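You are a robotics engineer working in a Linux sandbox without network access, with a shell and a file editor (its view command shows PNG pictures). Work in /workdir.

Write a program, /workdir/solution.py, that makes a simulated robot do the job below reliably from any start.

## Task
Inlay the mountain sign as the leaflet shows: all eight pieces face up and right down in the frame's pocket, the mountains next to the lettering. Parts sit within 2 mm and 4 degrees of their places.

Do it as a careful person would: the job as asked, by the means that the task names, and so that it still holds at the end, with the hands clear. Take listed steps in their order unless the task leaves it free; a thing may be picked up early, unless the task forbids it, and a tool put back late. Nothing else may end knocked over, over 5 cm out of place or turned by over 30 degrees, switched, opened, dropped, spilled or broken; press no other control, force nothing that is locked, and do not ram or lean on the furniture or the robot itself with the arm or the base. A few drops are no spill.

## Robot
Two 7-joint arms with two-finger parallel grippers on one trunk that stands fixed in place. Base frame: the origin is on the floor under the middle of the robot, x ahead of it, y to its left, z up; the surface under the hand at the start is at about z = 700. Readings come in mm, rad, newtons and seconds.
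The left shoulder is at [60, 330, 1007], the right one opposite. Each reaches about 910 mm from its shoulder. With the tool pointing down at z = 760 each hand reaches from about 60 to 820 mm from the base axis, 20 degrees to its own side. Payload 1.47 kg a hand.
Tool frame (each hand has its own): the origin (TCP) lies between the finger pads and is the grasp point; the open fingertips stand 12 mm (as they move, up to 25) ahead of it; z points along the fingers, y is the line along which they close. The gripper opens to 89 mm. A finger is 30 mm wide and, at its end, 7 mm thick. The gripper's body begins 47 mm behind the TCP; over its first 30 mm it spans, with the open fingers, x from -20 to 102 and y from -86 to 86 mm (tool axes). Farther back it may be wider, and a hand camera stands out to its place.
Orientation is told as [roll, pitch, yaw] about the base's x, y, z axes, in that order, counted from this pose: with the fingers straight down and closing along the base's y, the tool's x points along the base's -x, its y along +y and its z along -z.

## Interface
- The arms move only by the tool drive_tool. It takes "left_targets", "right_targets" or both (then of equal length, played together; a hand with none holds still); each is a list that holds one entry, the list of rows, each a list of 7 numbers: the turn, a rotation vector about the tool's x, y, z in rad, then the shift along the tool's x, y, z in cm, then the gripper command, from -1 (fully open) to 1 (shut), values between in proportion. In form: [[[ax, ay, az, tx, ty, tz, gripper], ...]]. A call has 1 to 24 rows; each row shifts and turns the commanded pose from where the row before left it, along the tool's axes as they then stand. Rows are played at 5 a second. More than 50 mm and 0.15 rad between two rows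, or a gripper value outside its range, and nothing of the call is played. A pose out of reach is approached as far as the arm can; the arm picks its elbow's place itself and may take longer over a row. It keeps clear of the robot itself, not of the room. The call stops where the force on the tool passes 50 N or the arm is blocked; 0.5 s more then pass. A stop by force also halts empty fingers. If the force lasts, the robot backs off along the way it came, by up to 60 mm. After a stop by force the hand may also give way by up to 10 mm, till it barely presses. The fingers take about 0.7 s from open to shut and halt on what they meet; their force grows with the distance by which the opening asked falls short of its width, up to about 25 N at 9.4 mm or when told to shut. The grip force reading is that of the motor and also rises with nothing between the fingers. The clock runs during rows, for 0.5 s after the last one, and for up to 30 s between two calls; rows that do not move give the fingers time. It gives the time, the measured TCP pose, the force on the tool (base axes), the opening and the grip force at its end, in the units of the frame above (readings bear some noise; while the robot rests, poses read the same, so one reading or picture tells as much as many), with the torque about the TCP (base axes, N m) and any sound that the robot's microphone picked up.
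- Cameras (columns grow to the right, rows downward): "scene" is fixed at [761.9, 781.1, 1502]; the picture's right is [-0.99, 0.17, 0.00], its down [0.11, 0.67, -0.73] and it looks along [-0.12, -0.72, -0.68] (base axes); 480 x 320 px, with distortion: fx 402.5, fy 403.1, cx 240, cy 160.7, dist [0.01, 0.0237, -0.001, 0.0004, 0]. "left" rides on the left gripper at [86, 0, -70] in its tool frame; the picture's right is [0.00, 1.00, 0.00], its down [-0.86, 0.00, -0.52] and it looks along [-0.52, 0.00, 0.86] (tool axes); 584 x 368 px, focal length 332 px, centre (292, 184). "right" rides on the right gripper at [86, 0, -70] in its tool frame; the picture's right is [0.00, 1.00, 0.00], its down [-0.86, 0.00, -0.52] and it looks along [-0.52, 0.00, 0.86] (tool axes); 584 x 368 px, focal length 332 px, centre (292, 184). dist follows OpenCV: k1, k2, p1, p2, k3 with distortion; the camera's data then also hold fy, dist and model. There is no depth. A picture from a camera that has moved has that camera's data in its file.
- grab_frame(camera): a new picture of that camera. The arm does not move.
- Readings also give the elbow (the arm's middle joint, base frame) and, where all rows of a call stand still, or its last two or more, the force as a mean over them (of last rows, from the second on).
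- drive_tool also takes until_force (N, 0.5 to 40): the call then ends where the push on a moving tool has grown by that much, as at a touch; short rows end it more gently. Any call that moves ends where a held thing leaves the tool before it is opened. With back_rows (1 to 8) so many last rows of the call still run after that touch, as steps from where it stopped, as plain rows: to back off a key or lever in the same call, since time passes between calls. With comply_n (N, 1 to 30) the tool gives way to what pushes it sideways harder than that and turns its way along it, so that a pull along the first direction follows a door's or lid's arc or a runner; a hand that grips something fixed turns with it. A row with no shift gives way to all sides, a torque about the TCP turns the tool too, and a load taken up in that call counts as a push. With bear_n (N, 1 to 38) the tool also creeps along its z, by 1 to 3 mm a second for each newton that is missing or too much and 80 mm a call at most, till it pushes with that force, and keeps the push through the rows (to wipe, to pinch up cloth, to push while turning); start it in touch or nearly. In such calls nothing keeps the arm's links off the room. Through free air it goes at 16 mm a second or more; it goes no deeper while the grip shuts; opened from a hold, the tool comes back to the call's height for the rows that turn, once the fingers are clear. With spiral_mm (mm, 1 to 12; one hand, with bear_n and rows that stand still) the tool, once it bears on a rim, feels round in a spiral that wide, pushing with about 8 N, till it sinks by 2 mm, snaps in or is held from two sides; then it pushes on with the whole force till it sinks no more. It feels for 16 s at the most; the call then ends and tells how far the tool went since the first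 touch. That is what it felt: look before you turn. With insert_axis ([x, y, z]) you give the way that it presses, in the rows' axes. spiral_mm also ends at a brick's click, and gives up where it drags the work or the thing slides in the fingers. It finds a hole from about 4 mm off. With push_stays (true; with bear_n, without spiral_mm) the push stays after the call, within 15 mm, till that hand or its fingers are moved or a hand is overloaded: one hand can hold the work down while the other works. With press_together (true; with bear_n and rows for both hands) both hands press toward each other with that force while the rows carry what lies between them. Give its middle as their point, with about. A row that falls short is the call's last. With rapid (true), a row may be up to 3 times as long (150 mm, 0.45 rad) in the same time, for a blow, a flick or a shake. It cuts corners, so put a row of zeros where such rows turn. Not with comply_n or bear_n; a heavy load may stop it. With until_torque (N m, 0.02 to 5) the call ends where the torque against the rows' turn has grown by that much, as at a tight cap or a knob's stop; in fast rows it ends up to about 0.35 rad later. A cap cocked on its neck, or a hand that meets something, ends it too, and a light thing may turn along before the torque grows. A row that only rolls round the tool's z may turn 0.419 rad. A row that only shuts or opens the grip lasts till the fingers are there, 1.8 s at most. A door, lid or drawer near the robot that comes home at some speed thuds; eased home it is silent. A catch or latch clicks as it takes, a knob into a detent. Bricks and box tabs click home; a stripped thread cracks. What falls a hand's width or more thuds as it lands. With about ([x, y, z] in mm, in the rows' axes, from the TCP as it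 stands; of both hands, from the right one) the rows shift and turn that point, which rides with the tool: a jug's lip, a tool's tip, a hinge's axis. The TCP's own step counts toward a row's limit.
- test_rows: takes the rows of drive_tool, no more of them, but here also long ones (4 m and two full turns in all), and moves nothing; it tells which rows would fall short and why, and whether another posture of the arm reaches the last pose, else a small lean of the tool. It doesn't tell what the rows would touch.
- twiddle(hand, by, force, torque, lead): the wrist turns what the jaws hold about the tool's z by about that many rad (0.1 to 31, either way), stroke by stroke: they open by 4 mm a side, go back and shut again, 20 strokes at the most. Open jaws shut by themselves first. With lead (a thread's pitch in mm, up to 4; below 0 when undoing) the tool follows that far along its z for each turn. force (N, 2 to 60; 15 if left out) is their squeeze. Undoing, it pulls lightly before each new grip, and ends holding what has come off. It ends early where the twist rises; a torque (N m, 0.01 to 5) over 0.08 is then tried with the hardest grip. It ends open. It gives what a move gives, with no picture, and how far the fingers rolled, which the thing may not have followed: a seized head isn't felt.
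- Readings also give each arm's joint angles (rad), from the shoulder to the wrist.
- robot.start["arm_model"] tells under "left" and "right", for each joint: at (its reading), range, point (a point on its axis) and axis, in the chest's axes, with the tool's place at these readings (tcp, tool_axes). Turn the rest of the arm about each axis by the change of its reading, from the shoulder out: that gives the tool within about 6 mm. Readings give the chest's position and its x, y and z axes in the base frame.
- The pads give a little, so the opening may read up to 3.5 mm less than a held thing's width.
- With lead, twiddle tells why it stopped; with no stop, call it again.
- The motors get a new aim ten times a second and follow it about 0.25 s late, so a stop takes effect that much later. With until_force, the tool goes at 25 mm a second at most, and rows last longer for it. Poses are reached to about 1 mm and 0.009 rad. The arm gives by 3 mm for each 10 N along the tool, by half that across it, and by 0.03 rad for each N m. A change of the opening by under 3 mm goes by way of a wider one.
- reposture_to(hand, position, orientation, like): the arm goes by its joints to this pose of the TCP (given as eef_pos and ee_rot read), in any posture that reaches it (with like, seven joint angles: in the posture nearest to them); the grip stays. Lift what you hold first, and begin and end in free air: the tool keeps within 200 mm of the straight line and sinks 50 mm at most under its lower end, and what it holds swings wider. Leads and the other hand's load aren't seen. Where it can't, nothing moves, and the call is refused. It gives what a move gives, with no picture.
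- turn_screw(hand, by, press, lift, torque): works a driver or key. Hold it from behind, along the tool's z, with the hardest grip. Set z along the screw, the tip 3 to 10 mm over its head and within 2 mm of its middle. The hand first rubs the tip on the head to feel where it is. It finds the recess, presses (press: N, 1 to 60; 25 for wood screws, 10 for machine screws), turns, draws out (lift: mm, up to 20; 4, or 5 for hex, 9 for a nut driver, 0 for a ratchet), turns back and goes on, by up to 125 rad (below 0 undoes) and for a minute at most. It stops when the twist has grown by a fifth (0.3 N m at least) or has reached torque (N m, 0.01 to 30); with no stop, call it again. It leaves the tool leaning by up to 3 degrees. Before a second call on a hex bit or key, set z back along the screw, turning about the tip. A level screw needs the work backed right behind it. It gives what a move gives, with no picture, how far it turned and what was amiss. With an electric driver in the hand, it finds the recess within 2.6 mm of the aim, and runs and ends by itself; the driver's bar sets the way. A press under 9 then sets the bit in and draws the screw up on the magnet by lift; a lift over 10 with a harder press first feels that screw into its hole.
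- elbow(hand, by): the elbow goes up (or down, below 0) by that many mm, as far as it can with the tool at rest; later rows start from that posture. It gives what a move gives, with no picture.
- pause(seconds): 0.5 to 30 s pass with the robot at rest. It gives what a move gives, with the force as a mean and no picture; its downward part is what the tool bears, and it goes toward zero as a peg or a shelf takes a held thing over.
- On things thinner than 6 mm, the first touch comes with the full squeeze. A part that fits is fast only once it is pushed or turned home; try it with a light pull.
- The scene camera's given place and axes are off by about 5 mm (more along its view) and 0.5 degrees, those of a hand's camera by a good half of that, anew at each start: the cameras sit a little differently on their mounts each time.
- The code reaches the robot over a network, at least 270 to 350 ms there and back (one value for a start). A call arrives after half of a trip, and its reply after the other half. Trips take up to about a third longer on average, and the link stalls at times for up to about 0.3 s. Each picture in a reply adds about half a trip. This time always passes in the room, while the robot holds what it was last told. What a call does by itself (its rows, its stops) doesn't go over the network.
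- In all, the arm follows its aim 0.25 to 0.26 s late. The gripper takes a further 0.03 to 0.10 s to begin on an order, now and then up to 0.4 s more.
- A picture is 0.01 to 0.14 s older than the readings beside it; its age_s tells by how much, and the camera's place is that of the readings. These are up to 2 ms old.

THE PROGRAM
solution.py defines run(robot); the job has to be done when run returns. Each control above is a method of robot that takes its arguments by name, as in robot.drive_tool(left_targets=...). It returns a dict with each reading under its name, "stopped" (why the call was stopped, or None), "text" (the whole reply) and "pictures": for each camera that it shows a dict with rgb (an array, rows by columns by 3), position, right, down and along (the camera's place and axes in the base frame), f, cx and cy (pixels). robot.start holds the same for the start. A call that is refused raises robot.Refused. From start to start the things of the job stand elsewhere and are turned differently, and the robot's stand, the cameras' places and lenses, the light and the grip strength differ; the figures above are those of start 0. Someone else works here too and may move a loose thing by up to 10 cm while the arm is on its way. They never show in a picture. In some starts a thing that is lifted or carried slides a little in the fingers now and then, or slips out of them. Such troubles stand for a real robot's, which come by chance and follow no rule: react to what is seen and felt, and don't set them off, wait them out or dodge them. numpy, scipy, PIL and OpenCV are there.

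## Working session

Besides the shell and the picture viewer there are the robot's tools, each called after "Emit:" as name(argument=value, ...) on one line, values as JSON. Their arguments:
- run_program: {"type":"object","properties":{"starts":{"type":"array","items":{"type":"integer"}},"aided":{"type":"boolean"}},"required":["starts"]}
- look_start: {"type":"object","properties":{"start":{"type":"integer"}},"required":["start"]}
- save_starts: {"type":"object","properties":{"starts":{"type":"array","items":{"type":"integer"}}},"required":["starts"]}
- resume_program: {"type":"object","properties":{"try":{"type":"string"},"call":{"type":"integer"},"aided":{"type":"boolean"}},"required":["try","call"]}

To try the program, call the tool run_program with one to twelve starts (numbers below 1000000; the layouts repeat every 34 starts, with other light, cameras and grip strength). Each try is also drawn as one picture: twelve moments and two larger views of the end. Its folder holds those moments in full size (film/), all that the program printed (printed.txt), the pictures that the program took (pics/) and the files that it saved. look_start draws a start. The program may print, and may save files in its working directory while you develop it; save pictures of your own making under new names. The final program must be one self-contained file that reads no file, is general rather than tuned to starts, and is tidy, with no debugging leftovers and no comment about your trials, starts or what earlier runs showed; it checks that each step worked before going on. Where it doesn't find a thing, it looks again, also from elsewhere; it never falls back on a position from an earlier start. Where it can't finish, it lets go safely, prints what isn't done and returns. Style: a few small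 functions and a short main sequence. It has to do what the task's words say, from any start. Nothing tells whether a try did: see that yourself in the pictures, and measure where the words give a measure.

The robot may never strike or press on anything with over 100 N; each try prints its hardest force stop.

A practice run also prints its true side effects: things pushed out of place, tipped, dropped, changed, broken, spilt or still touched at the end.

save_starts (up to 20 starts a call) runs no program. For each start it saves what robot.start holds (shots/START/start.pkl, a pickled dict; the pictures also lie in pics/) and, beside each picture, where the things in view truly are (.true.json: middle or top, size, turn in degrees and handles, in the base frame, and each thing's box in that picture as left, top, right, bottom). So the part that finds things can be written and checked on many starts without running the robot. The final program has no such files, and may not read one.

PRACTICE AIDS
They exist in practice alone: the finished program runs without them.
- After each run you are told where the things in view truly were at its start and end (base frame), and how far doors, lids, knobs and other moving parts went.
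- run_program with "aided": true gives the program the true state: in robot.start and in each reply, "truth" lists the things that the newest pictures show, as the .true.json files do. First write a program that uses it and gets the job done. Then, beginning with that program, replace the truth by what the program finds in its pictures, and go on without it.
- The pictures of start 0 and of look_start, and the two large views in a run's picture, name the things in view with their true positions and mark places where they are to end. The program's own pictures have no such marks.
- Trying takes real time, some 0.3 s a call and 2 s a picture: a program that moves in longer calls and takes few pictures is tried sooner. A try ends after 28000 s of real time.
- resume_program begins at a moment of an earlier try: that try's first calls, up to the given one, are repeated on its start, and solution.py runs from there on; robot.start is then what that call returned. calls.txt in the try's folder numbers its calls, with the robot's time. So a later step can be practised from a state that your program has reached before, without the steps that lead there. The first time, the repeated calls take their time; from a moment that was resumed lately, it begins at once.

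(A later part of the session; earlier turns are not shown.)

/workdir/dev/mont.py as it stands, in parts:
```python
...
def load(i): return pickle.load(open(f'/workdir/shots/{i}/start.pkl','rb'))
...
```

View /workdir/dev/m_scene_2.png

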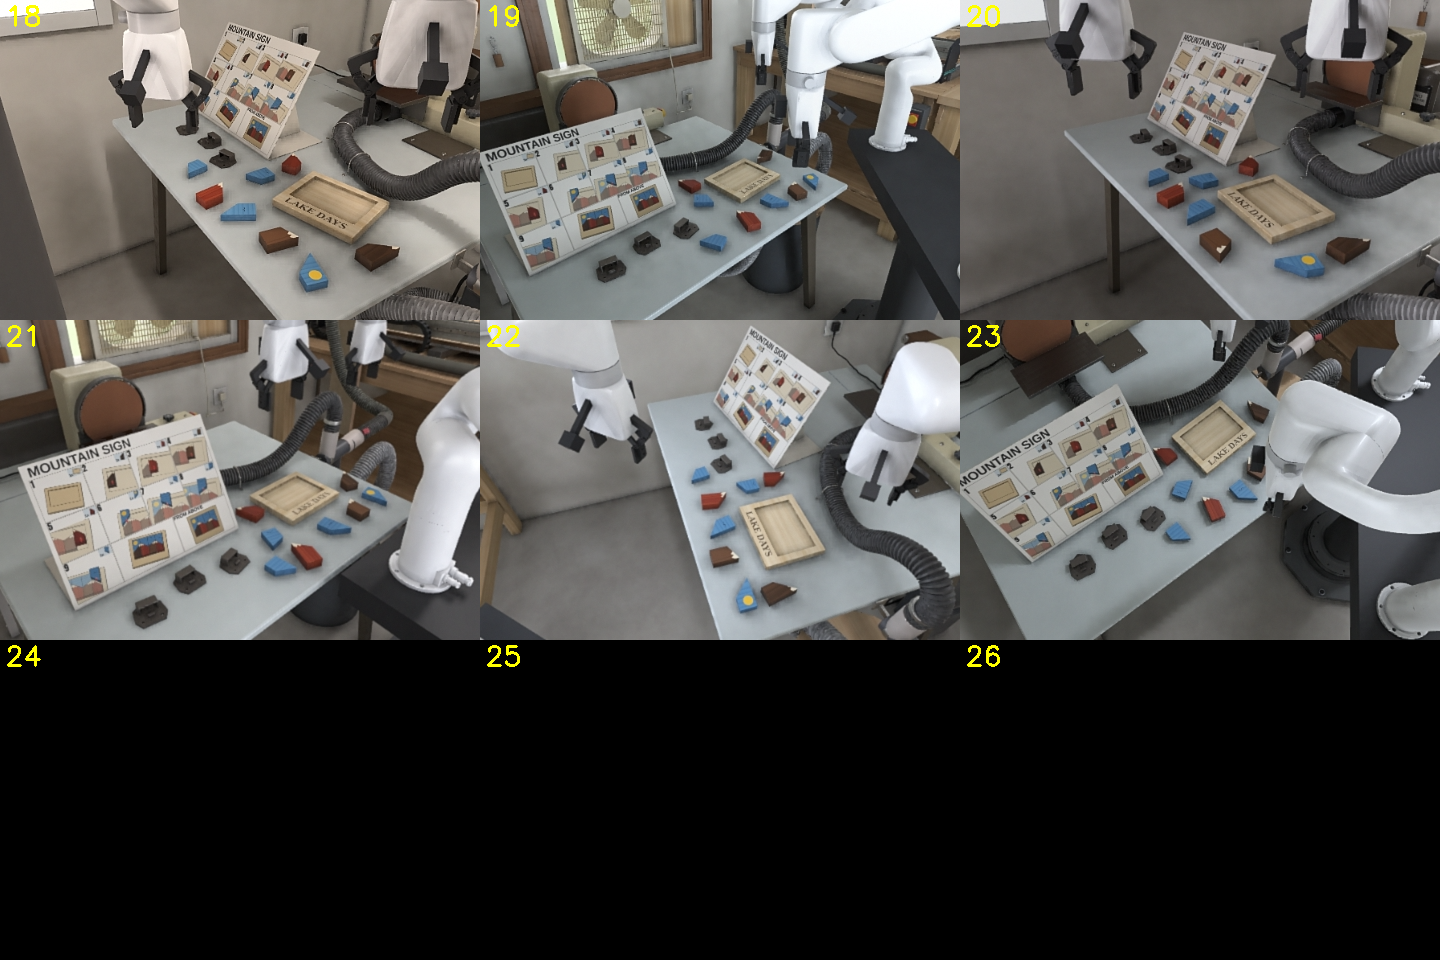

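View /workdir/dev/m_right_2.png

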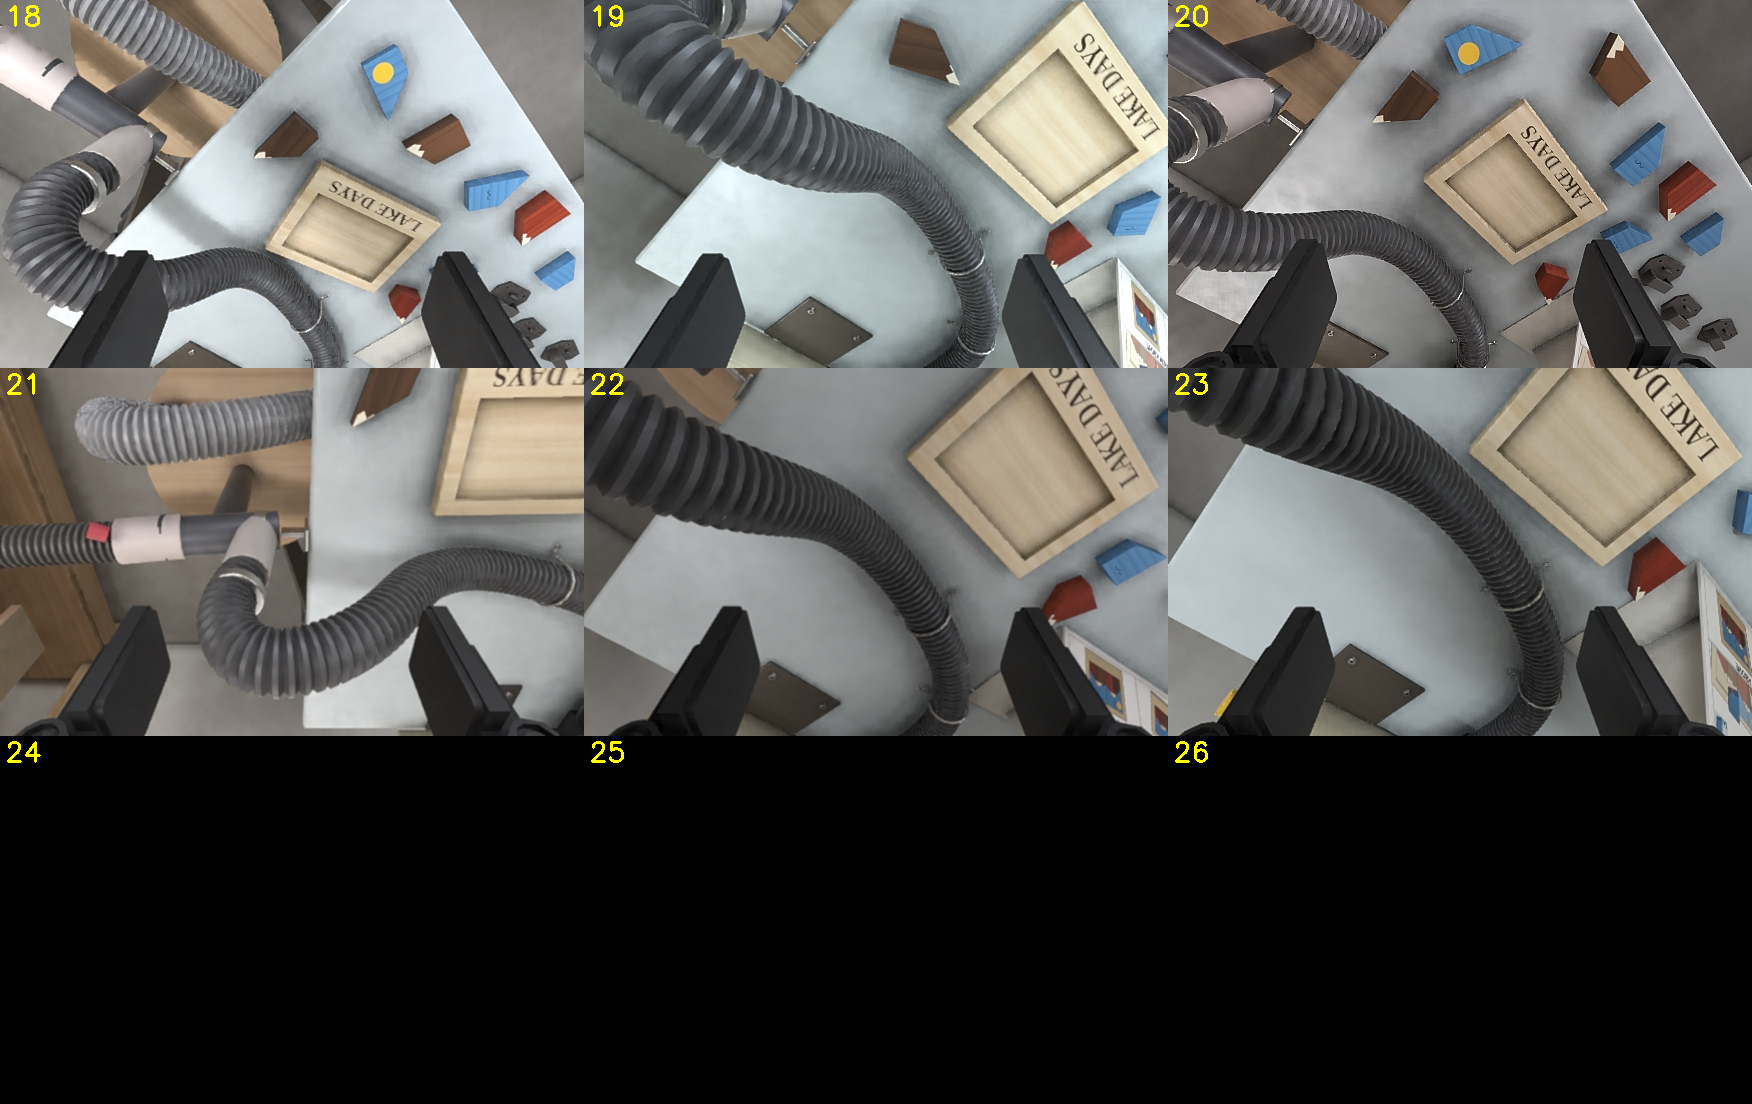

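```bash
cd /workdir; grep -h -o '{"name": "leaflet[^}]*}' shots/*/pics/*.true.json | head -3; cat shots/*/pics/*.true.json | grep -o '"name": "[^"]*"' | sort | uniq -c
python3 -c "
import pickle
for i in range(24):
    s=pickle.load(open(f'shots/{i}/start.pkl','rb'))
    print(i,[(c,p['f'],p['cx'],p['cy'],p.get('dist'),p['rgb'].shape) for c,p in s['pictures'].items() if c!='scene'], s['pictures']['scene']['position'])
"
cat > dev/lib0.py <<'E'
import numpy as np, pickle
from scipy.spatial.transform import Rotation as Rot
R0=np.diag([-1.,1,-1])
def rot(rpy): return Rot.from_euler('xyz',rpy).as_matrix()@R0
def pose(r,h): return np.array(r[h+'_eef_pos'],float), rot(r[h+'_ee_rot'])
def rows_to(p,R,p1,R1,g,step=45,ang=0.14,nmin=1):
    rv=Rot.from_matrix(R.T@R1).as_rotvec()
    n=max(nmin,int(np.ceil(max(np.linalg.norm(p1-p)/step,np.linalg.norm(rv)/ang))))
    rows=[];d=(p1-p)/n;Rc=R.copy()
    for i in range(n):
        rows.append([*(rv/n),*(Rc.T@d/10),g]); Rc=Rc@Rot.from_rotvec(rv/n).as_matrix()
    return [[float(x) for x in r] for r in rows]
class Arm:
    def __init__(s,robot,h): s.robot=robot;s.h=h;s.r=robot.start;s.g=-1
    def go(s,p1,rpy,**kw):
        p,R=pose(s.r,s.h)
        rows=rows_to(p,R,np.array(p1,float),rot(rpy),s.g)
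        for i in range(0,len(rows),24):
            s.r=s.robot.drive_tool(**{s.h+'_targets':[rows[i:i+24]]},**kw)
        print('go',np.round(p1,1),np.round(rpy,3),'->',s.r[s.h+'_eef_pos'],s.r[s.h+'_ee_rot'],s.r['stopped'],s.r['clock'],list(s.r['pictures']))
        return s.r
E
cat dev/lib0.py > solution.py; cat >> solution.py <<'E'
def run(robot):
    L=Arm(robot,'left')
    out=[]
    def snap():
        r=robot.grab_frame(camera='left'); out.append(r); print(r['text'][:600])
    T={t['name']+str(int(t['size'][1])):t for t in robot.start['truth']} if isinstance(robot.start['truth'],list) else None
    print(robot.start['truth'])
    L.go([400,690,950],[0,-0.4,0]); print(L.r['text']); snap()
    L.go([440,600,880],[0,-0.45,0]); snap()
    L.go([440,780,880],[0,-0.45,0]); snap()
    L.go([450,600,820],[0,-0.45,0]); snap()
    L.go([400,450,950],[0,0,0]); 
    L.go([450,284,900],[0,0.54,0]); snap()
    L.go([470,284,820],[0,0.54,0]); snap()
    for x,y in [(280,480),(362,440),(300,270),(350,140)]:
        L.go([x+40,y,800],[0,0.54,0]); snap()
    L.go([450,284,900],[0,0,0]); snap()
    pickle.dump(out,open('out.pkl','wb'))
E
```

```text
{"name": "leaflet", "centre": [559.0, 695.0, 833.0], "size": [420.0, 193.0, 265.0], "yaw": -92.0, "tilt": 0, "foot_top_z": [700.0, 965.0], "box": [326, 116, 584, 368]}
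{"name": "leaflet", "centre": [559.0, 695.0, 833.0], "size": [420.0, 193.0, 265.0], "yaw": -92.0, "tilt": 0, "foot_top_z": [700.0, 965.0]}
{"name": "leaflet", "centre": [559.0, 695.0, 833.0], "size": [420.0, 193.0, 265.0], "yaw": -92.0, "tilt": 0, "foot_top_z": [700.0, 965.0], "box": [17, 94, 238, 291]}
    288 "name": "blue sky piece"
    144 "name": "brown mountain piece"
     54 "name": "cast cap lifter"
      3 "name": "leaflet"
     72 "name": "maple sign frame"
    144 "name": "red mountain piece"
0 [('right', 332.1, 292.0, 184.0, None, (368, 584, 3)), ('left', 332.1, 292.0, 184.0, None, (368, 584, 3))] [ 761.9  781.1 1502. ]
1 [('right', 332.1, 292.0, 184.0, None, (368, 584, 3)), ('left', 332.1, 292.0, 184.0, None, (368, 584, 3))] [-228.9 -151.6 1763.6]
2 [('right', 332.1, 292.0, 184.0, None, (368, 584, 3)), ('left', 332.1, 292.0, 184.0, None, (368, 584, 3))] [-217.8   71.2 1115.3]
3 [('right', 332.1, 292.0, 184.0, None, (368, 584, 3)), ('left', 332.1, 292.0, 184.0, None, (368, 584, 3))] [ 635.8  937.4 1347.8]
4 [('right', 332.1, 292.0, 184.0, None, (368, 584, 3)), ('left', 332.1, 292.0, 184.0, None, (368, 584, 3))] [ 823.1  692.8 1635.5]
5 [('right', 332.1, 292.0, 184.0, None, (368, 584, 3)), ('left', 332.1, 292.0, 184.0, None, (368, 584, 3))] [-215.1  121.9 1164.2]
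6 [('right', 332.1, 292.0, 184.0, None, (368, 584, 3)), ('left', 332.1, 292.0, 184.0, None, (368, 584, 3))] [ 762.2  798.2 1444.3]
7 [('right', 332.1, 292.0, 184.0, None, (368, 584, 3)), ('left', 332.1, 292.0, 184.0, None, (368, 584, 3))] [ 646.8  814.3 1569.5]
8 [('right', 332.1, 292.0, 184.0, None, (368, 584, 3)), ('left', 332.1, 292.0, 184.0, None, (368, 584, 3))] [  74.  1058.9 1421.5]
9 [('right', 332.1, 292.0, 184.0, None, (368, 584, 3)), ('left', 332.1, 292.0, 184.0, None, (368, 584, 3))] [ 772.7  760.6 1624. ]
10 [('right', 332.1, 292.0, 184.0, None, (368, 584, 3)), ('left', 332.1, 292.0, 184.0, None, (368, 584, 3))] [  52.  1100.1 1371.6]
11 [('right', 332.1, 292.0, 184.0, None, (368, 584, 3)), ('left', 332.1, 292.0, 184.0, None, (368, 584, 3))] [-513.7 -145.7 1187.5]
12 [('right', 332.1, 292.0, 184.0, None, (368, 584, 3)), ('left', 332.1, 292.0, 184.0, None, (368, 584, 3))] [-2015.3  -292.1  1471.3]
13 [('right', 332.1, 292.0, 184.0, None, (368, 584, 3)), ('left', 332.1, 292.0, 184.0, None, (368, 584, 3))] [ 714.5  817.6 1511.7]
14 [('right', 332.1, 292.0, 184.0, None, (368, 584, 3)), ('left', 332.1, 292.0, 184.0, None, (368, 584, 3))] [ 735.1  651.4 1617.9]
15 [('right', 332.1, 292.0, 184.0, None, (368, 584, 3)), ('left', 332.1, 292.0, 184.0, None, (368, 584, 3))] [ 812.5  680.2 1626.6]
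16 [('right', 332.1, 292.0, 184.0, None, (368, 584, 3)), ('left', 332.1, 292.0, 184.0, None, (368, 584, 3))] [ 887.7  593.2 1589.9]
17 [('right', 332.1, 292.0, 184.0, None, (368, 584, 3)), ('left', 332.1, 292.0, 184.0, None, (368, 584, 3))] [ 777.4  692.4 1605.1]
18 [('right', 332.1, 292.0, 184.0, None, (368, 584, 3)), ('left', 332.1, 292.0, 184.0, None, (368, 584, 3))] [-108.1  -45.4 1247.5]
19 [('right', 332.1, 292.0, 184.0, None, (368, 584, 3)), ('left', 332.1, 292.0, 184.0, None, (368, 584, 3))] [ 598.5  944.4 1359.2]
20 [('right', 332.1, 292.0, 184.0, None, (368, 584, 3)), ('left', 332.1, 292.0, 184.0, None, (368, 584, 3))] [-168.  -135.9 1194.7]
21 [('right', 332.1, 292.0, 184.0, None, (368, 584, 3)), ('left', 332.1, 292.0, 184.0, None, (368, 584, 3))] [-188.5 1055.3 1367.1]
22 [('right', 332.1, 292.0, 184.0, None, (368, 584, 3)), ('left', 332.1, 292.0, 184.0, None, (368, 584, 3))] [  89.1 -145.1 1478.7]
23 [('right', 332.1, 292.0, 184.0, None, (368, 584, 3)), ('left', 332.1, 292.0, 184.0, None, (368, 584, 3))] [ 520.7  471.7 1711.6]
```

Emit:
run_program(starts=[21], aided=true)

```text
start 21: the program ran to its end; ended at 30 s after 23 calls; force stops 0; side effects: none; picture: runs/004_start21/film.png
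truly, at the start (base frame, mm): maple sign frame middle [454.0, 284.0, 710.0], turned -89.0 degrees; brown mountain piece middle [409.0, 113.0, 712.0], turned -107.0 degrees; blue sky piece middle [303.0, 108.0, 709.0], turned -79.0 degrees; red mountain piece middle [271.0, 444.0, 712.0], turned -109.0 degrees; blue sky piece middle [280.0, 521.0, 709.0], turned -83.0 degrees; brown mountain piece middle [302.0, 213.0, 712.0], turned -91.0 degrees; blue sky piece middle [362.0, 458.0, 709.0], turned -105.0 degrees; red mountain piece middle [480.0, 428.0, 712.0], turned -77.0 degrees; blue sky piece middle [291.0, 315.0, 709.0], turned -80.0 degrees; cast cap lifter middle [373.0, 581.0, 711.0], turned -76.0 degrees; leaflet middle [559.0, 695.0, 833.0], turned -92.0 degrees; cast cap lifter middle [393.0, 690.0, 711.0], turned -88.0 degrees
truly, at the end (base frame, mm): maple sign frame middle [454.0, 284.0, 710.0], turned -89.0 degrees; brown mountain piece middle [409.0, 113.0, 712.0], turned -107.0 degrees; blue sky piece middle [303.0, 108.0, 709.0], turned -79.0 degrees; red mountain piece middle [271.0, 444.0, 712.0], turned -109.0 degrees; blue sky piece middle [280.0, 521.0, 709.0], turned -83.0 degrees; brown mountain piece middle [302.0, 213.0, 712.0], turned -91.0 degrees; blue sky piece middle [362.0, 458.0, 709.0], turned -105.0 degrees; red mountain piece middle [480.0, 428.0, 712.0], turned -77.0 degrees; blue sky piece middle [291.0, 315.0, 709.0], turned -80.0 degrees; cast cap lifter middle [373.0, 581.0, 711.0], turned -76.0 degrees; leaflet middle [559.0, 695.0, 833.0], turned -92.0 degrees
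0, 315.0, 709.0], 'size': [40.0, 75.0, 18.0], 'yaw': -80.0, 'tilt': 0, 'foot_top_z': [700.0, 718.0]}, {'name': 'cast cap lifter', 'centre': [373.0, 581.0, 711.0], 'size': [68.0, 66.0, 23.0], 'yaw': -76.0, 'tilt': 0, 'foot_top_z': [700.0, 723.0]}, {'name': 'leaflet', 'centre': [559.0, 695.0, 833.0], 'size': [420.0, 193.0, 265.0], 'yaw': -92.0, 'tilt': 0, 'foot_top_z': [700.0, 965.0]}, {'name': 'cast cap lifter', 'centre': [393.0, 690.0, 711.0], 'size': [68.0, 66.0, 23.0], 'yaw': -88.0, 'tilt': 0, 'foot_top_z': [700.0, 723.0]}]
go [400 690 950] [ 0.  -0.4  0. ] -> [399.4, 690.3, 952.7] [0.002, -0.396, -0.002] None 2.3 []
clock: 2.3
left_eef_pos: [399.4, 690.3, 952.7]
left_ee_rot: [0.002, -0.396, -0.002]
left_wrist_force: [0.3, 0.0, -0.1]
left_wrist_torque: [0.02, -0.02, -0.02]
left_finger_gap: 88.7
left_grip_force: 0.0
left_joint angles: [-0.789, -0.051, -0.129, 2.229, 0.447, 0.764, 1.927]
left_elbow: [85.5, 361.4, 1301.3]
right_eef_pos: [462.3, 22.3, 993.1]
right_ee_rot: [0.0, 0.0, 0.0]
right_wrist_force: [0.7, 0.3, -0.2]
right_wrist_torque: [0.01, 0.0, -0.02]
right_finger_gap: 88.9
right_grip_force: 0.2
right_joint angles: [0.538, 0.206, 0.202, 1.716, -0.044, 1.225, -2.391]
right_elbow: [150.5, -265.4, 1284.7]
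left joints allow a turn about the tool's z of: [4.887, -1.047]
chest position: [-0.1, 0.3, 1007.1]
chest axes: [[1.0, 0.0001, 0.0], [-0.0001, 1.0, 0.0], [0.0, 0.0, 1.0]]
taken
go [440 600 880] [ 0.   -0.45  0.  ] -> [440.6, 600.0, 877.2] [0.0, -0.449, -0.002] None 4.3 []
taken
go [440 780 880] [ 0.   -0.45  0.  ] -> [440.8, 780.5, 880.9] [-0.007, -0.455, 0.002] None 6.8 []
taken
go [450 600 820] [ 0.   -0.45  0.  ] -> [449.1, 599.8, 820.0] [0.001, -0.45, 0.002] None 9.2 []
taken
go [400 450 950] [0 0 0] -> [402.4, 449.4, 947.0] [0.004, -0.002, 0.004] None 11.7 []
go [450 284 900] [0.   0.54 0.  ] -> [448.6, 281.6, 900.3] [0.007, 0.541, -0.002] None 14.8 []
taken
go [470 284 820] [0.   0.54 0.  ] -> [466.9, 284.6, 819.6] [-0.012, 0.543, -0.002] None 16.6 []
taken
go [320 480 800] [0.   0.54 0.  ] -> [322.3, 480.5, 798.6] [-0.005, 0.539, -0.004] None 19.2 []
taken
go [402 440 800] [0.   0.54 0.  ] -> [403.4, 439.4, 801.0] [0.011, 0.544, 0.007] None 21.0 []
taken
go [340 270 800] [0.   0.54 0.  ] -> [338.4, 272.5, 800.7] [-0.002, 0.532, -0.002] None 23.4 []
taken
go [390 140 800] [0.   0.54 0.  ] -> [379.2, 172.4, 799.3] [-0.002, 0.536, -0.001] None 26.6 []
taken
go [450 284 900] [0 0 0] -> [451.2, 282.6, 901.9] [-0.002, 0.003, 0.0] None 28.8 []
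taken
```

```bash
cd /workdir; ls runs/004_start21 runs/004_start21/pics; cat runs/004_start21/calls.txt | cut -c1-200 | head -8; python3 -c "
import cv2,numpy as np,glob
f=sorted(glob.glob('runs/004_start21/pics/*left.png'))[1:]
print(f)
a=[cv2.imread(x)[::-1,::-1] for x in f]
cv2.imwrite('dev/a.png',np.vstack([np.hstack([cv2.resize(i,None,fx=1.5,fy=1.5,interpolation=cv2.INTER_CUBIC) for i in a[k:k+2]]) for k in (0,2)]))
cv2.imwrite('dev/b.png',np.vstack([np.hstack(a[k:k+3]) for k in (4,7)]))
"
```

```text
runs/004_start21:
calls.txt
film
film.png
out.pkl
pics
printed.txt
solution.py

runs/004_start21/pics:
000_left.json
000_left.png
000_right.json
000_right.png
000_scene.json
000_scene.png
002_left.json
002_left.png
004_left.json
004_left.png
007_left.json
007_left.png
009_left.json
009_left.png
013_left.json
013_left.png
015_left.json
015_left.png
017_left.json
017_left.png
020_left.json
020_left.png
022_left.json
022_left.png
025_left.json
025_left.png
027_left.json
027_left.png
1 2.3 s drive_tool
2 2.7 s grab_frame
3 4.3 s drive_tool
4 4.7 s grab_frame
5 6.8 s drive_tool
6 7.1 s grab_frame
7 9.2 s drive_tool
8 9.5 s grab_frame
['runs/004_start21/pics/002_left.png', 'runs/004_start21/pics/004_left.png', 'runs/004_start21/pics/007_left.png', 'runs/004_start21/pics/009_left.png', 'runs/004_start21/pics/013_left.png', 'runs/004_start21/pics/015_left.png', 'runs/004_start21/pics/017_left.png', 'runs/004_start21/pics/020_left.png', 'runs/004_start21/pics/022_left.png', 'runs/004_start21/pics/025_left.png', 'runs/004_start21/pics/027_left.png']
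```

View /workdir/dev/a.png

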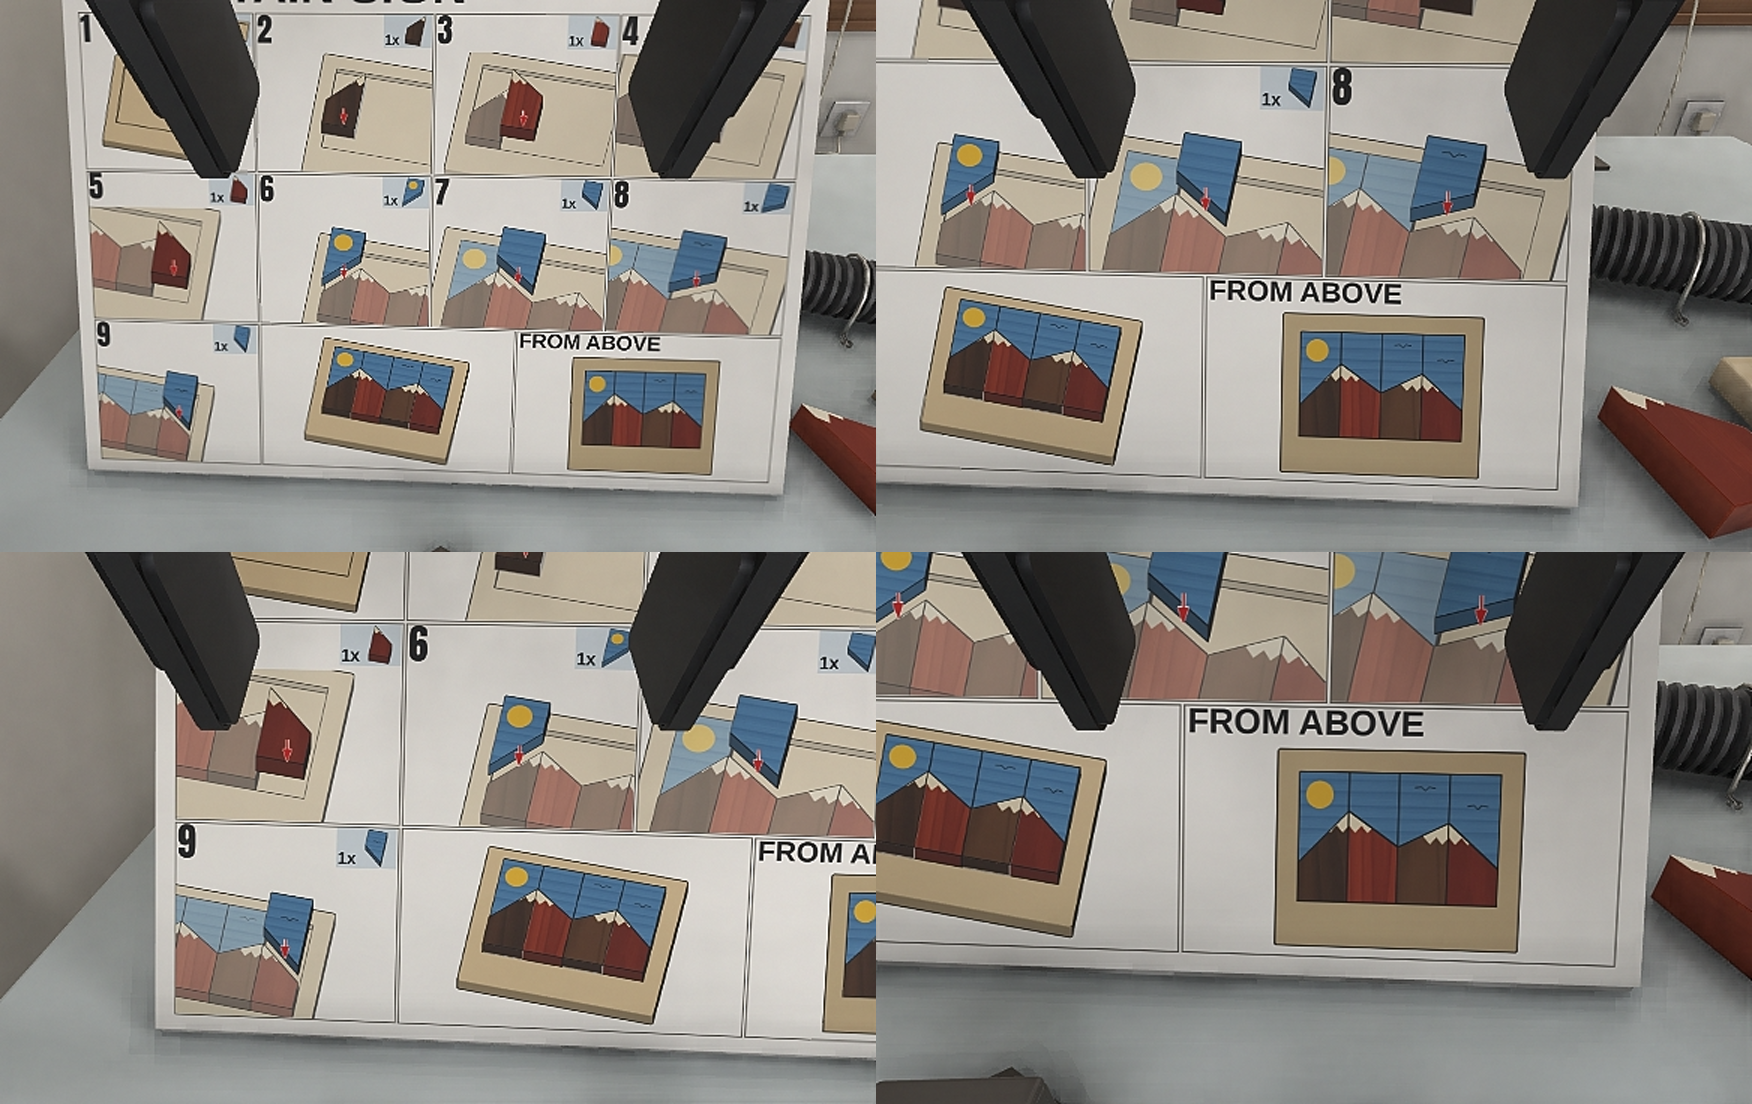

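View /workdir/dev/b.png

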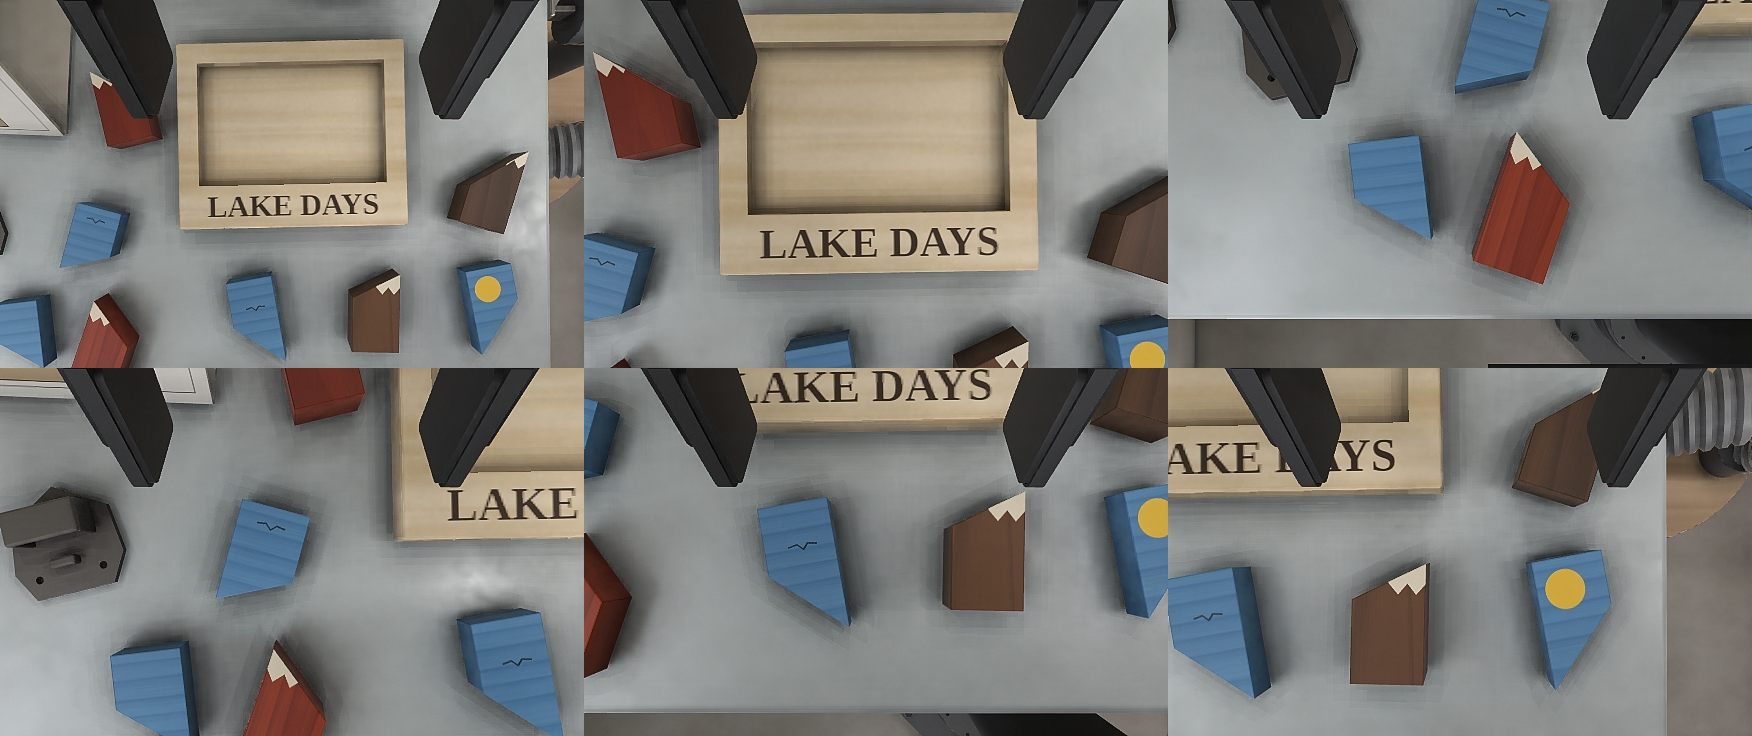

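View /workdir/runs/004_start21/film.png

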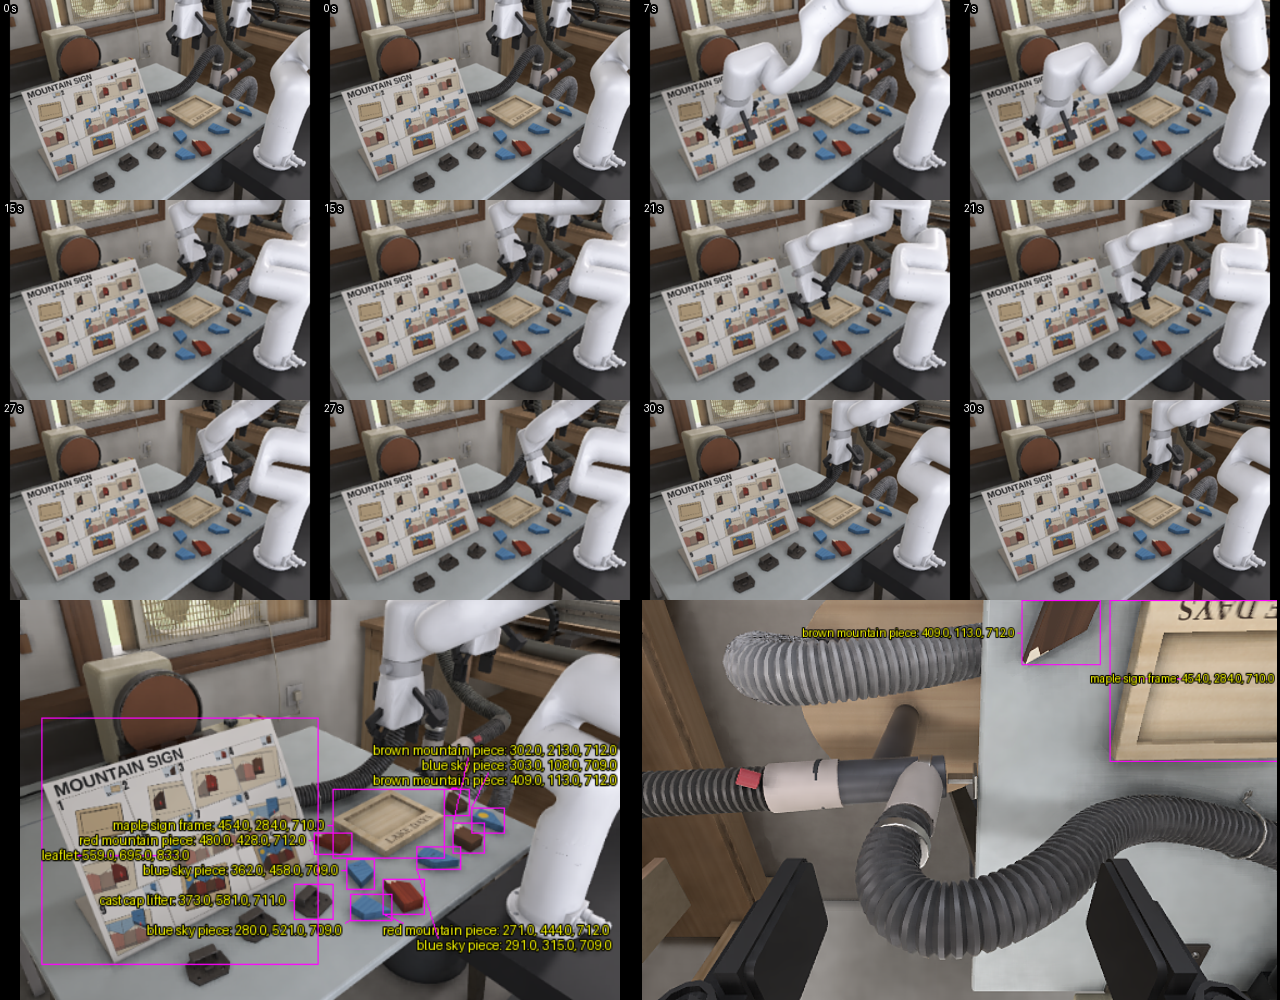

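```bash
cd /workdir; python3 -c "
import cv2,numpy as np,glob
f=sorted(glob.glob('runs/004_start21/pics/*left.png'))[1:]
a=[cv2.imread(x)[::-1,::-1] for x in f]
z=lambda i,x,y,w,h,s: cv2.resize(np.ascontiguousarray(a[i][y:y+h,x:x+w]),None,fx=s,fy=s,interpolation=cv2.INTER_NEAREST)
cv2.imwrite('dev/a.png',np.vstack([np.hstack([z(4,170,30,130,100,6),z(7,440,220,130,100,6)]),np.hstack([z(7,380,100,130,100,6),z(9,330,80,130,100,6)])]))
"
```

```text
(no output)
```

View /workdir/dev/a.png

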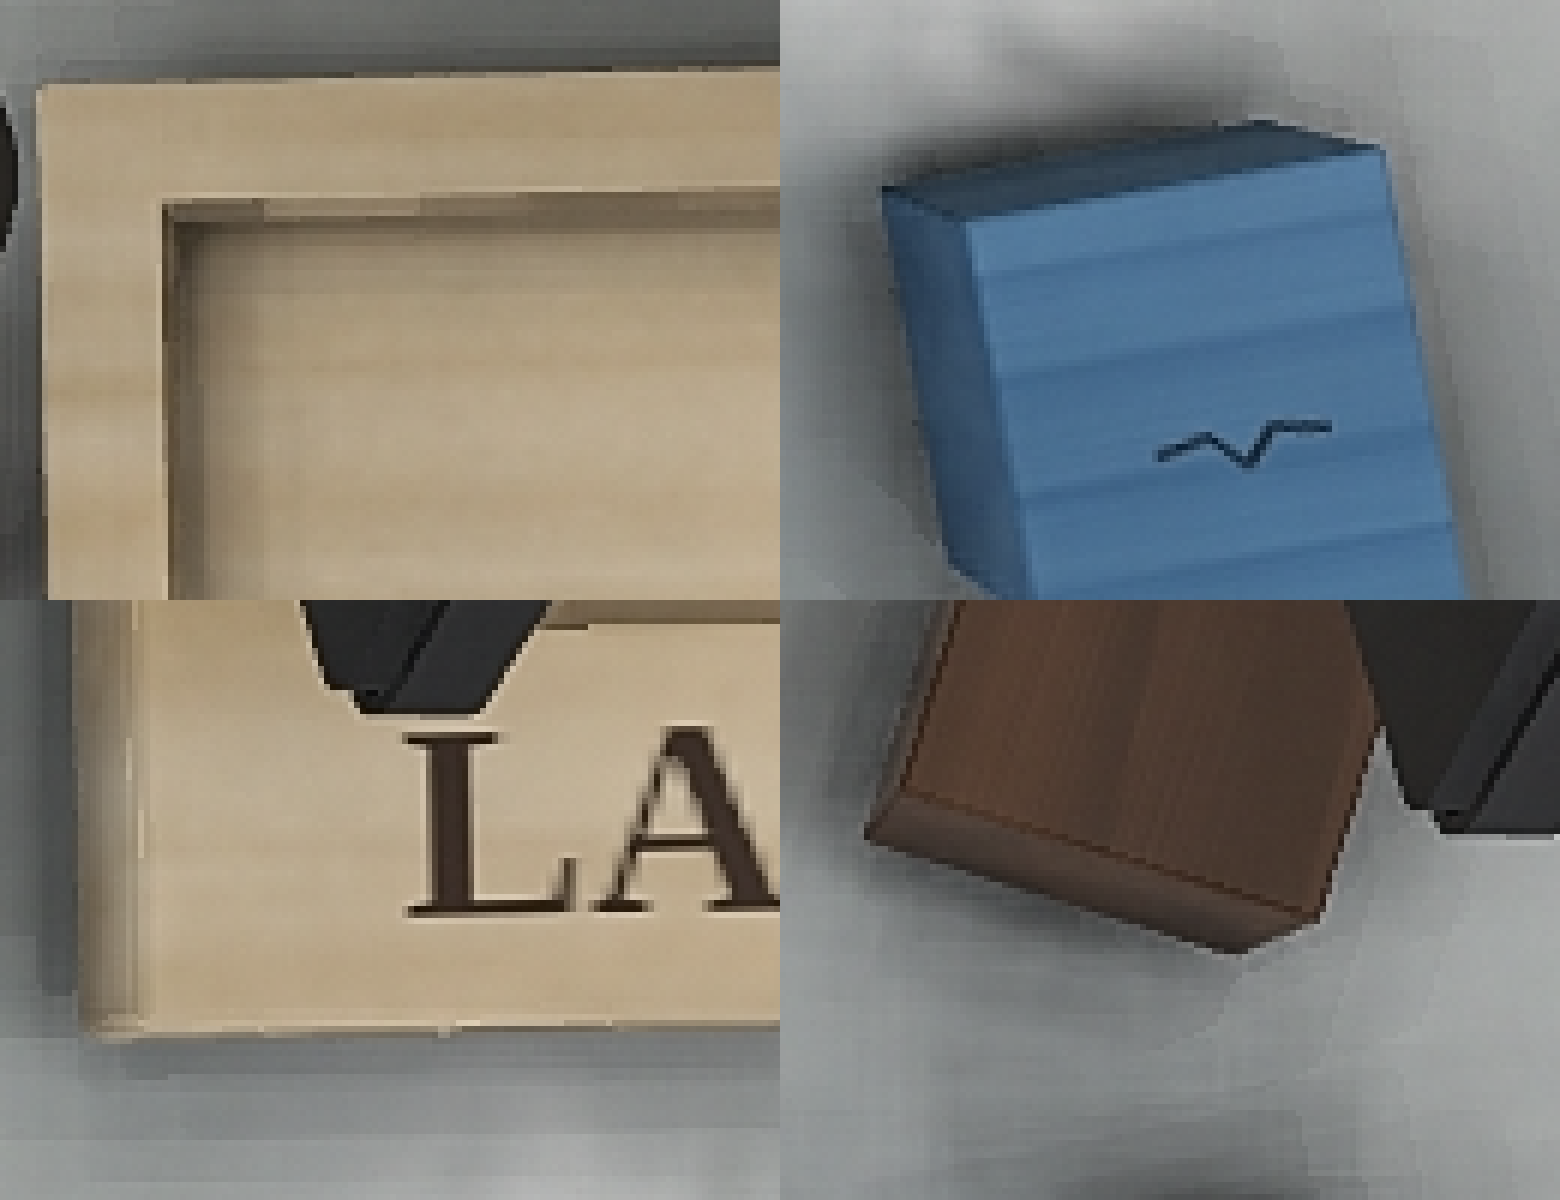

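```bash
cd /workdir; cat dev/lib0.py > solution.py; cat >> solution.py <<'E'
def run(robot):
    L=Arm(robot,'left'); Rr=Arm(robot,'right')
    out=[]
    def snap(c='left',tag=''):
        r=robot.grab_frame(camera=c); r['tag']=tag; r['read']=(L.r if c=='left' else Rr.r); out.append(r)
    def raw(rows,**kw):
        L.r=robot.drive_tool(left_targets=[rows],**kw); r=L.r
        print('raw',len(rows),rows[0],kw,'->',r['left_eef_pos'],r['left_ee_rot'],r['left_wrist_force'],r['left_finger_gap'],r['stopped'],r['clock'])
    Z=lambda g=-1:[0,0,0,0,0,0,g]
    def still(n=2): raw([Z(L.g)]*n)
    Rr.go([400,-200,1000],[0,0,0])
    L.go([380,284,850],[0,0,0]); still(1); still(1); still(3)
    L.r=robot.pause(seconds=1); print(L.r['left_eef_pos'],L.r['left_ee_rot'])
    L.go([380,284,850],[0,0,0]); still(2)
    for k in range(4): raw([[0,0,0,0.03,0,0,-1]]+[Z()])
    for k in range(4): raw([[0,0,0,0,0.03,0,-1]]+[Z()])
    for k in range(4): raw([[0,0,0.003,0,0,0,-1]]+[Z()])
    raw([[0,0,0,3,0,0,-1]]*2); raw([[0,0,0,-3,0,0,-1]]*2); still(3)
    raw([[0,0,0,3,0,0,-1]]*2); raw([[0,0,0,-3,0,0,-1]]*2); still(3)
    # table touch
    for g in (-1,-0.2,0.1,1):
        L.g=g
        L.go([400,370+0,760],[0,0,0]) if False else None
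        L.go([300,380,760],[0,0,np.pi/2*0]) if False else None
        L.go([440,284,760],[0,0,0]); still(3)
        raw([[0,0,0,0,0,0.2,g]]*24,until_force=3); print(L.r['text'][:100]); still(3); snap(tag=f'touch{g}')
    L.g=-1
    L.go([440,284,780],[0,0,0]); still(); snap()
    for p,o in [([440,284,760],[0,0,0]),([490,250,745],[0,0,0]),([490,320,745],[0,0,0]),([480,330,750],[0,0,1.0]),([480,240,750],[0,0,-1.0]),([470,284,790],[0,0,0])]:
        L.go(p,o); still(); snap()
    L.go([400,284,850],[0,0,0])
    L.go([480,330,850],[0,-0.5,1.2]); still(); snap()
    L.go([400,300,900],[0,0,0]); still()
    L.go([400,200,900],[0,0,0]); still()
    Rr.go([400,-100,950],[0,-0.9,1.57]); snap('right')
    L.g=-0.15; still(4); snap('right')
    L.go([400,200,900],[0,0,1.57]); still(); snap('right')
    L.g=-1; still(4); snap('right')
    pickle.dump(out,open('out.pkl','wb'))
E
```

```text
(no output)
```

Emit:
run_program(starts=[21])

```text
start 21: the program ran to its end; ended at 123 s after 84 calls; force stops 0; side effects: none; picture: runs/005_start21/film.png
truly, at the start (base frame, mm): maple sign frame middle [454.0, 284.0, 710.0], turned -89.0 degrees; brown mountain piece middle [409.0, 113.0, 712.0], turned -107.0 degrees; blue sky piece middle [303.0, 108.0, 709.0], turned -79.0 degrees; red mountain piece middle [271.0, 444.0, 712.0], turned -109.0 degrees; blue sky piece middle [280.0, 521.0, 709.0], turned -83.0 degrees; brown mountain piece middle [302.0, 213.0, 712.0], turned -91.0 degrees; blue sky piece middle [362.0, 458.0, 709.0], turned -105.0 degrees; red mountain piece middle [480.0, 428.0, 712.0], turned -77.0 degrees; blue sky piece middle [291.0, 315.0, 709.0], turned -80.0 degrees; cast cap lifter middle [373.0, 581.0, 711.0],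 turned -76.0 degrees; leaflet middle [559.0, 695.0, 833.0], turned -92.0 degrees; cast cap lifter middle [393.0, 690.0, 711.0], turned -88.0 degrees
truly, at the end (base frame, mm): maple sign frame middle [454.0, 284.0, 710.0], turned -89.0 degrees; brown mountain piece middle [409.0, 113.0, 712.0], turned -107.0 degrees; blue sky piece middle [303.0, 108.0, 709.0], turned -79.0 degrees; red mountain piece middle [271.0, 444.0, 712.0], turned -109.0 degrees; blue sky piece middle [280.0, 521.0, 709.0], turned -83.0 degrees; brown mountain piece middle [302.0, 213.0, 712.0], turned -91.0 degrees; blue sky piece middle [362.0, 458.0, 709.0], turned -105.0 degrees; red mountain piece middle [480.0, 428.0, 712.0], turned -77.0 degrees; blue sky piece middle [291.0, 315.0, 709.0], turned -80.0 degrees; cast cap lifter middle [373.0, 581.0, 711.0], turned -76.0 degrees
 0, 0, 0, 0, -1] {} -> [440.5, 283.0, 779.9] [0.005, -0.002, -0.007] [0.1, 0.5, 0.1] 88.7 None 74.1
go [440 284 760] [0 0 0] -> [441.0, 285.1, 759.9] [-0.005, -0.002, 0.002] None 75.7 []
raw 2 [0, 0, 0, 0, 0, 0, -1] {} -> [440.6, 284.8, 760.0] [-0.007, -0.002, 0.002] [-0.2, -0.5, 0.3] 88.7 None 77.0
go [490 250 745] [0 0 0] -> [490.5, 250.2, 743.2] [0.0, 0.004, 0.002] None 79.0 []
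raw 2 [0, 0, 0, 0, 0, 0, -1] {} -> [490.4, 250.4, 743.2] [0.0, 0.004, 0.004] [-1.1, -0.1, 0.2] 88.7 None 80.2
go [490 320 745] [0 0 0] -> [487.7, 318.9, 746.7] [0.003, -0.002, 0.0] None 82.0 []
raw 2 [0, 0, 0, 0, 0, 0, -1] {} -> [487.9, 319.2, 746.7] [0.007, -0.002, 0.0] [0.2, 0.7, -0.2] 88.7 None 83.3
go [480 330 750] [0. 0. 1.] -> [483.1, 327.7, 749.4] [-0.005, -0.007, 0.817] None 86.2 []
raw 2 [0, 0, 0, 0, 0, 0, -1] {} -> [482.9, 327.9, 749.3] [-0.005, 0.001, 0.817] [0.7, -0.4, 1.4] 88.7 None 87.5
go [480 240 750] [ 0.  0. -1.] -> [480.0, 240.3, 749.2] [-0.002, 0.006, -1.003] None 91.5 []
raw 2 [0, 0, 0, 0, 0, 0, -1] {} -> [480.1, 240.3, 749.3] [-0.001, 0.003, -1.0] [0.3, -0.1, 0.2] 88.7 None 92.8
go [470 284 790] [0 0 0] -> [469.9, 283.9, 790.1] [0.0, -0.002, 0.002] None 95.9 []
raw 2 [0, 0, 0, 0, 0, 0, -1] {} -> [470.0, 283.6, 790.0] [0.0, -0.002, 0.0] [0.6, 0.0, -0.1] 88.7 None 97.2
go [400 284 850] [0 0 0] -> [399.7, 284.0, 850.6] [0.0, -0.005, 0.0] None 99.2 []
go [480 330 850] [ 0.  -0.5  1.2] -> [448.1, 313.1, 850.3] [0.082, -0.298, 0.682] None 101.5 []
raw 2 [0, 0, 0, 0, 0, 0, -1] {} -> [448.0, 312.8, 850.4] [0.08, -0.295, 0.681] [0.1, 0.3, 0.3] 88.7 None 102.8
go [400 300 900] [0 0 0] -> [399.6, 301.5, 900.0] [-0.002, 0.005, 0.003] None 105.4 []
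raw 2 [0, 0, 0, 0, 0, 0, -1] {} -> [399.7, 301.4, 899.9] [-0.002, 0.005, 0.005] [1.0, -0.2, 0.7] 88.7 None 106.7
go [400 200 900] [0 0 0] -> [399.8, 197.4, 900.0] [0.005, 0.0, 0.0] None 108.1 []
raw 2 [0, 0, 0, 0, 0, 0, -1] {} -> [399.9, 198.2, 899.9] [0.002, 0.0, 0.0] [0.2, 0.2, 0.0] 88.7 None 109.4
go [ 400 -100  950] [ 0.   -0.9   1.57] -> [399.3, -121.2, 962.3] [0.173, -0.711, 1.117] None 113.3 []
raw 4 [0, 0, 0, 0, 0, 0, -0.15] {} -> [399.6, 197.9, 899.9] [0.002, 0.0, 0.0] [-0.4, -0.1, 0.2] 50.7 None 115.9
go [400 200 900] [0.   0.   1.57] -> [400.2, 201.0, 901.0] [0.005, -0.001, 0.623] None 118.5 []
raw 2 [0, 0, 0, 0, 0, 0, -0.15] {} -> [400.0, 201.0, 901.0] [0.004, 0.0, 0.622] [0.3, 0.1, -0.7] 50.7 None 119.8
raw 4 [0, 0, 0, 0, 0, 0, -1] {} -> [400.1, 201.0, 900.9] [0.004, 0.0, 0.622] [-0.7, -0.1, -1.1] 88.6 None 122.4
```

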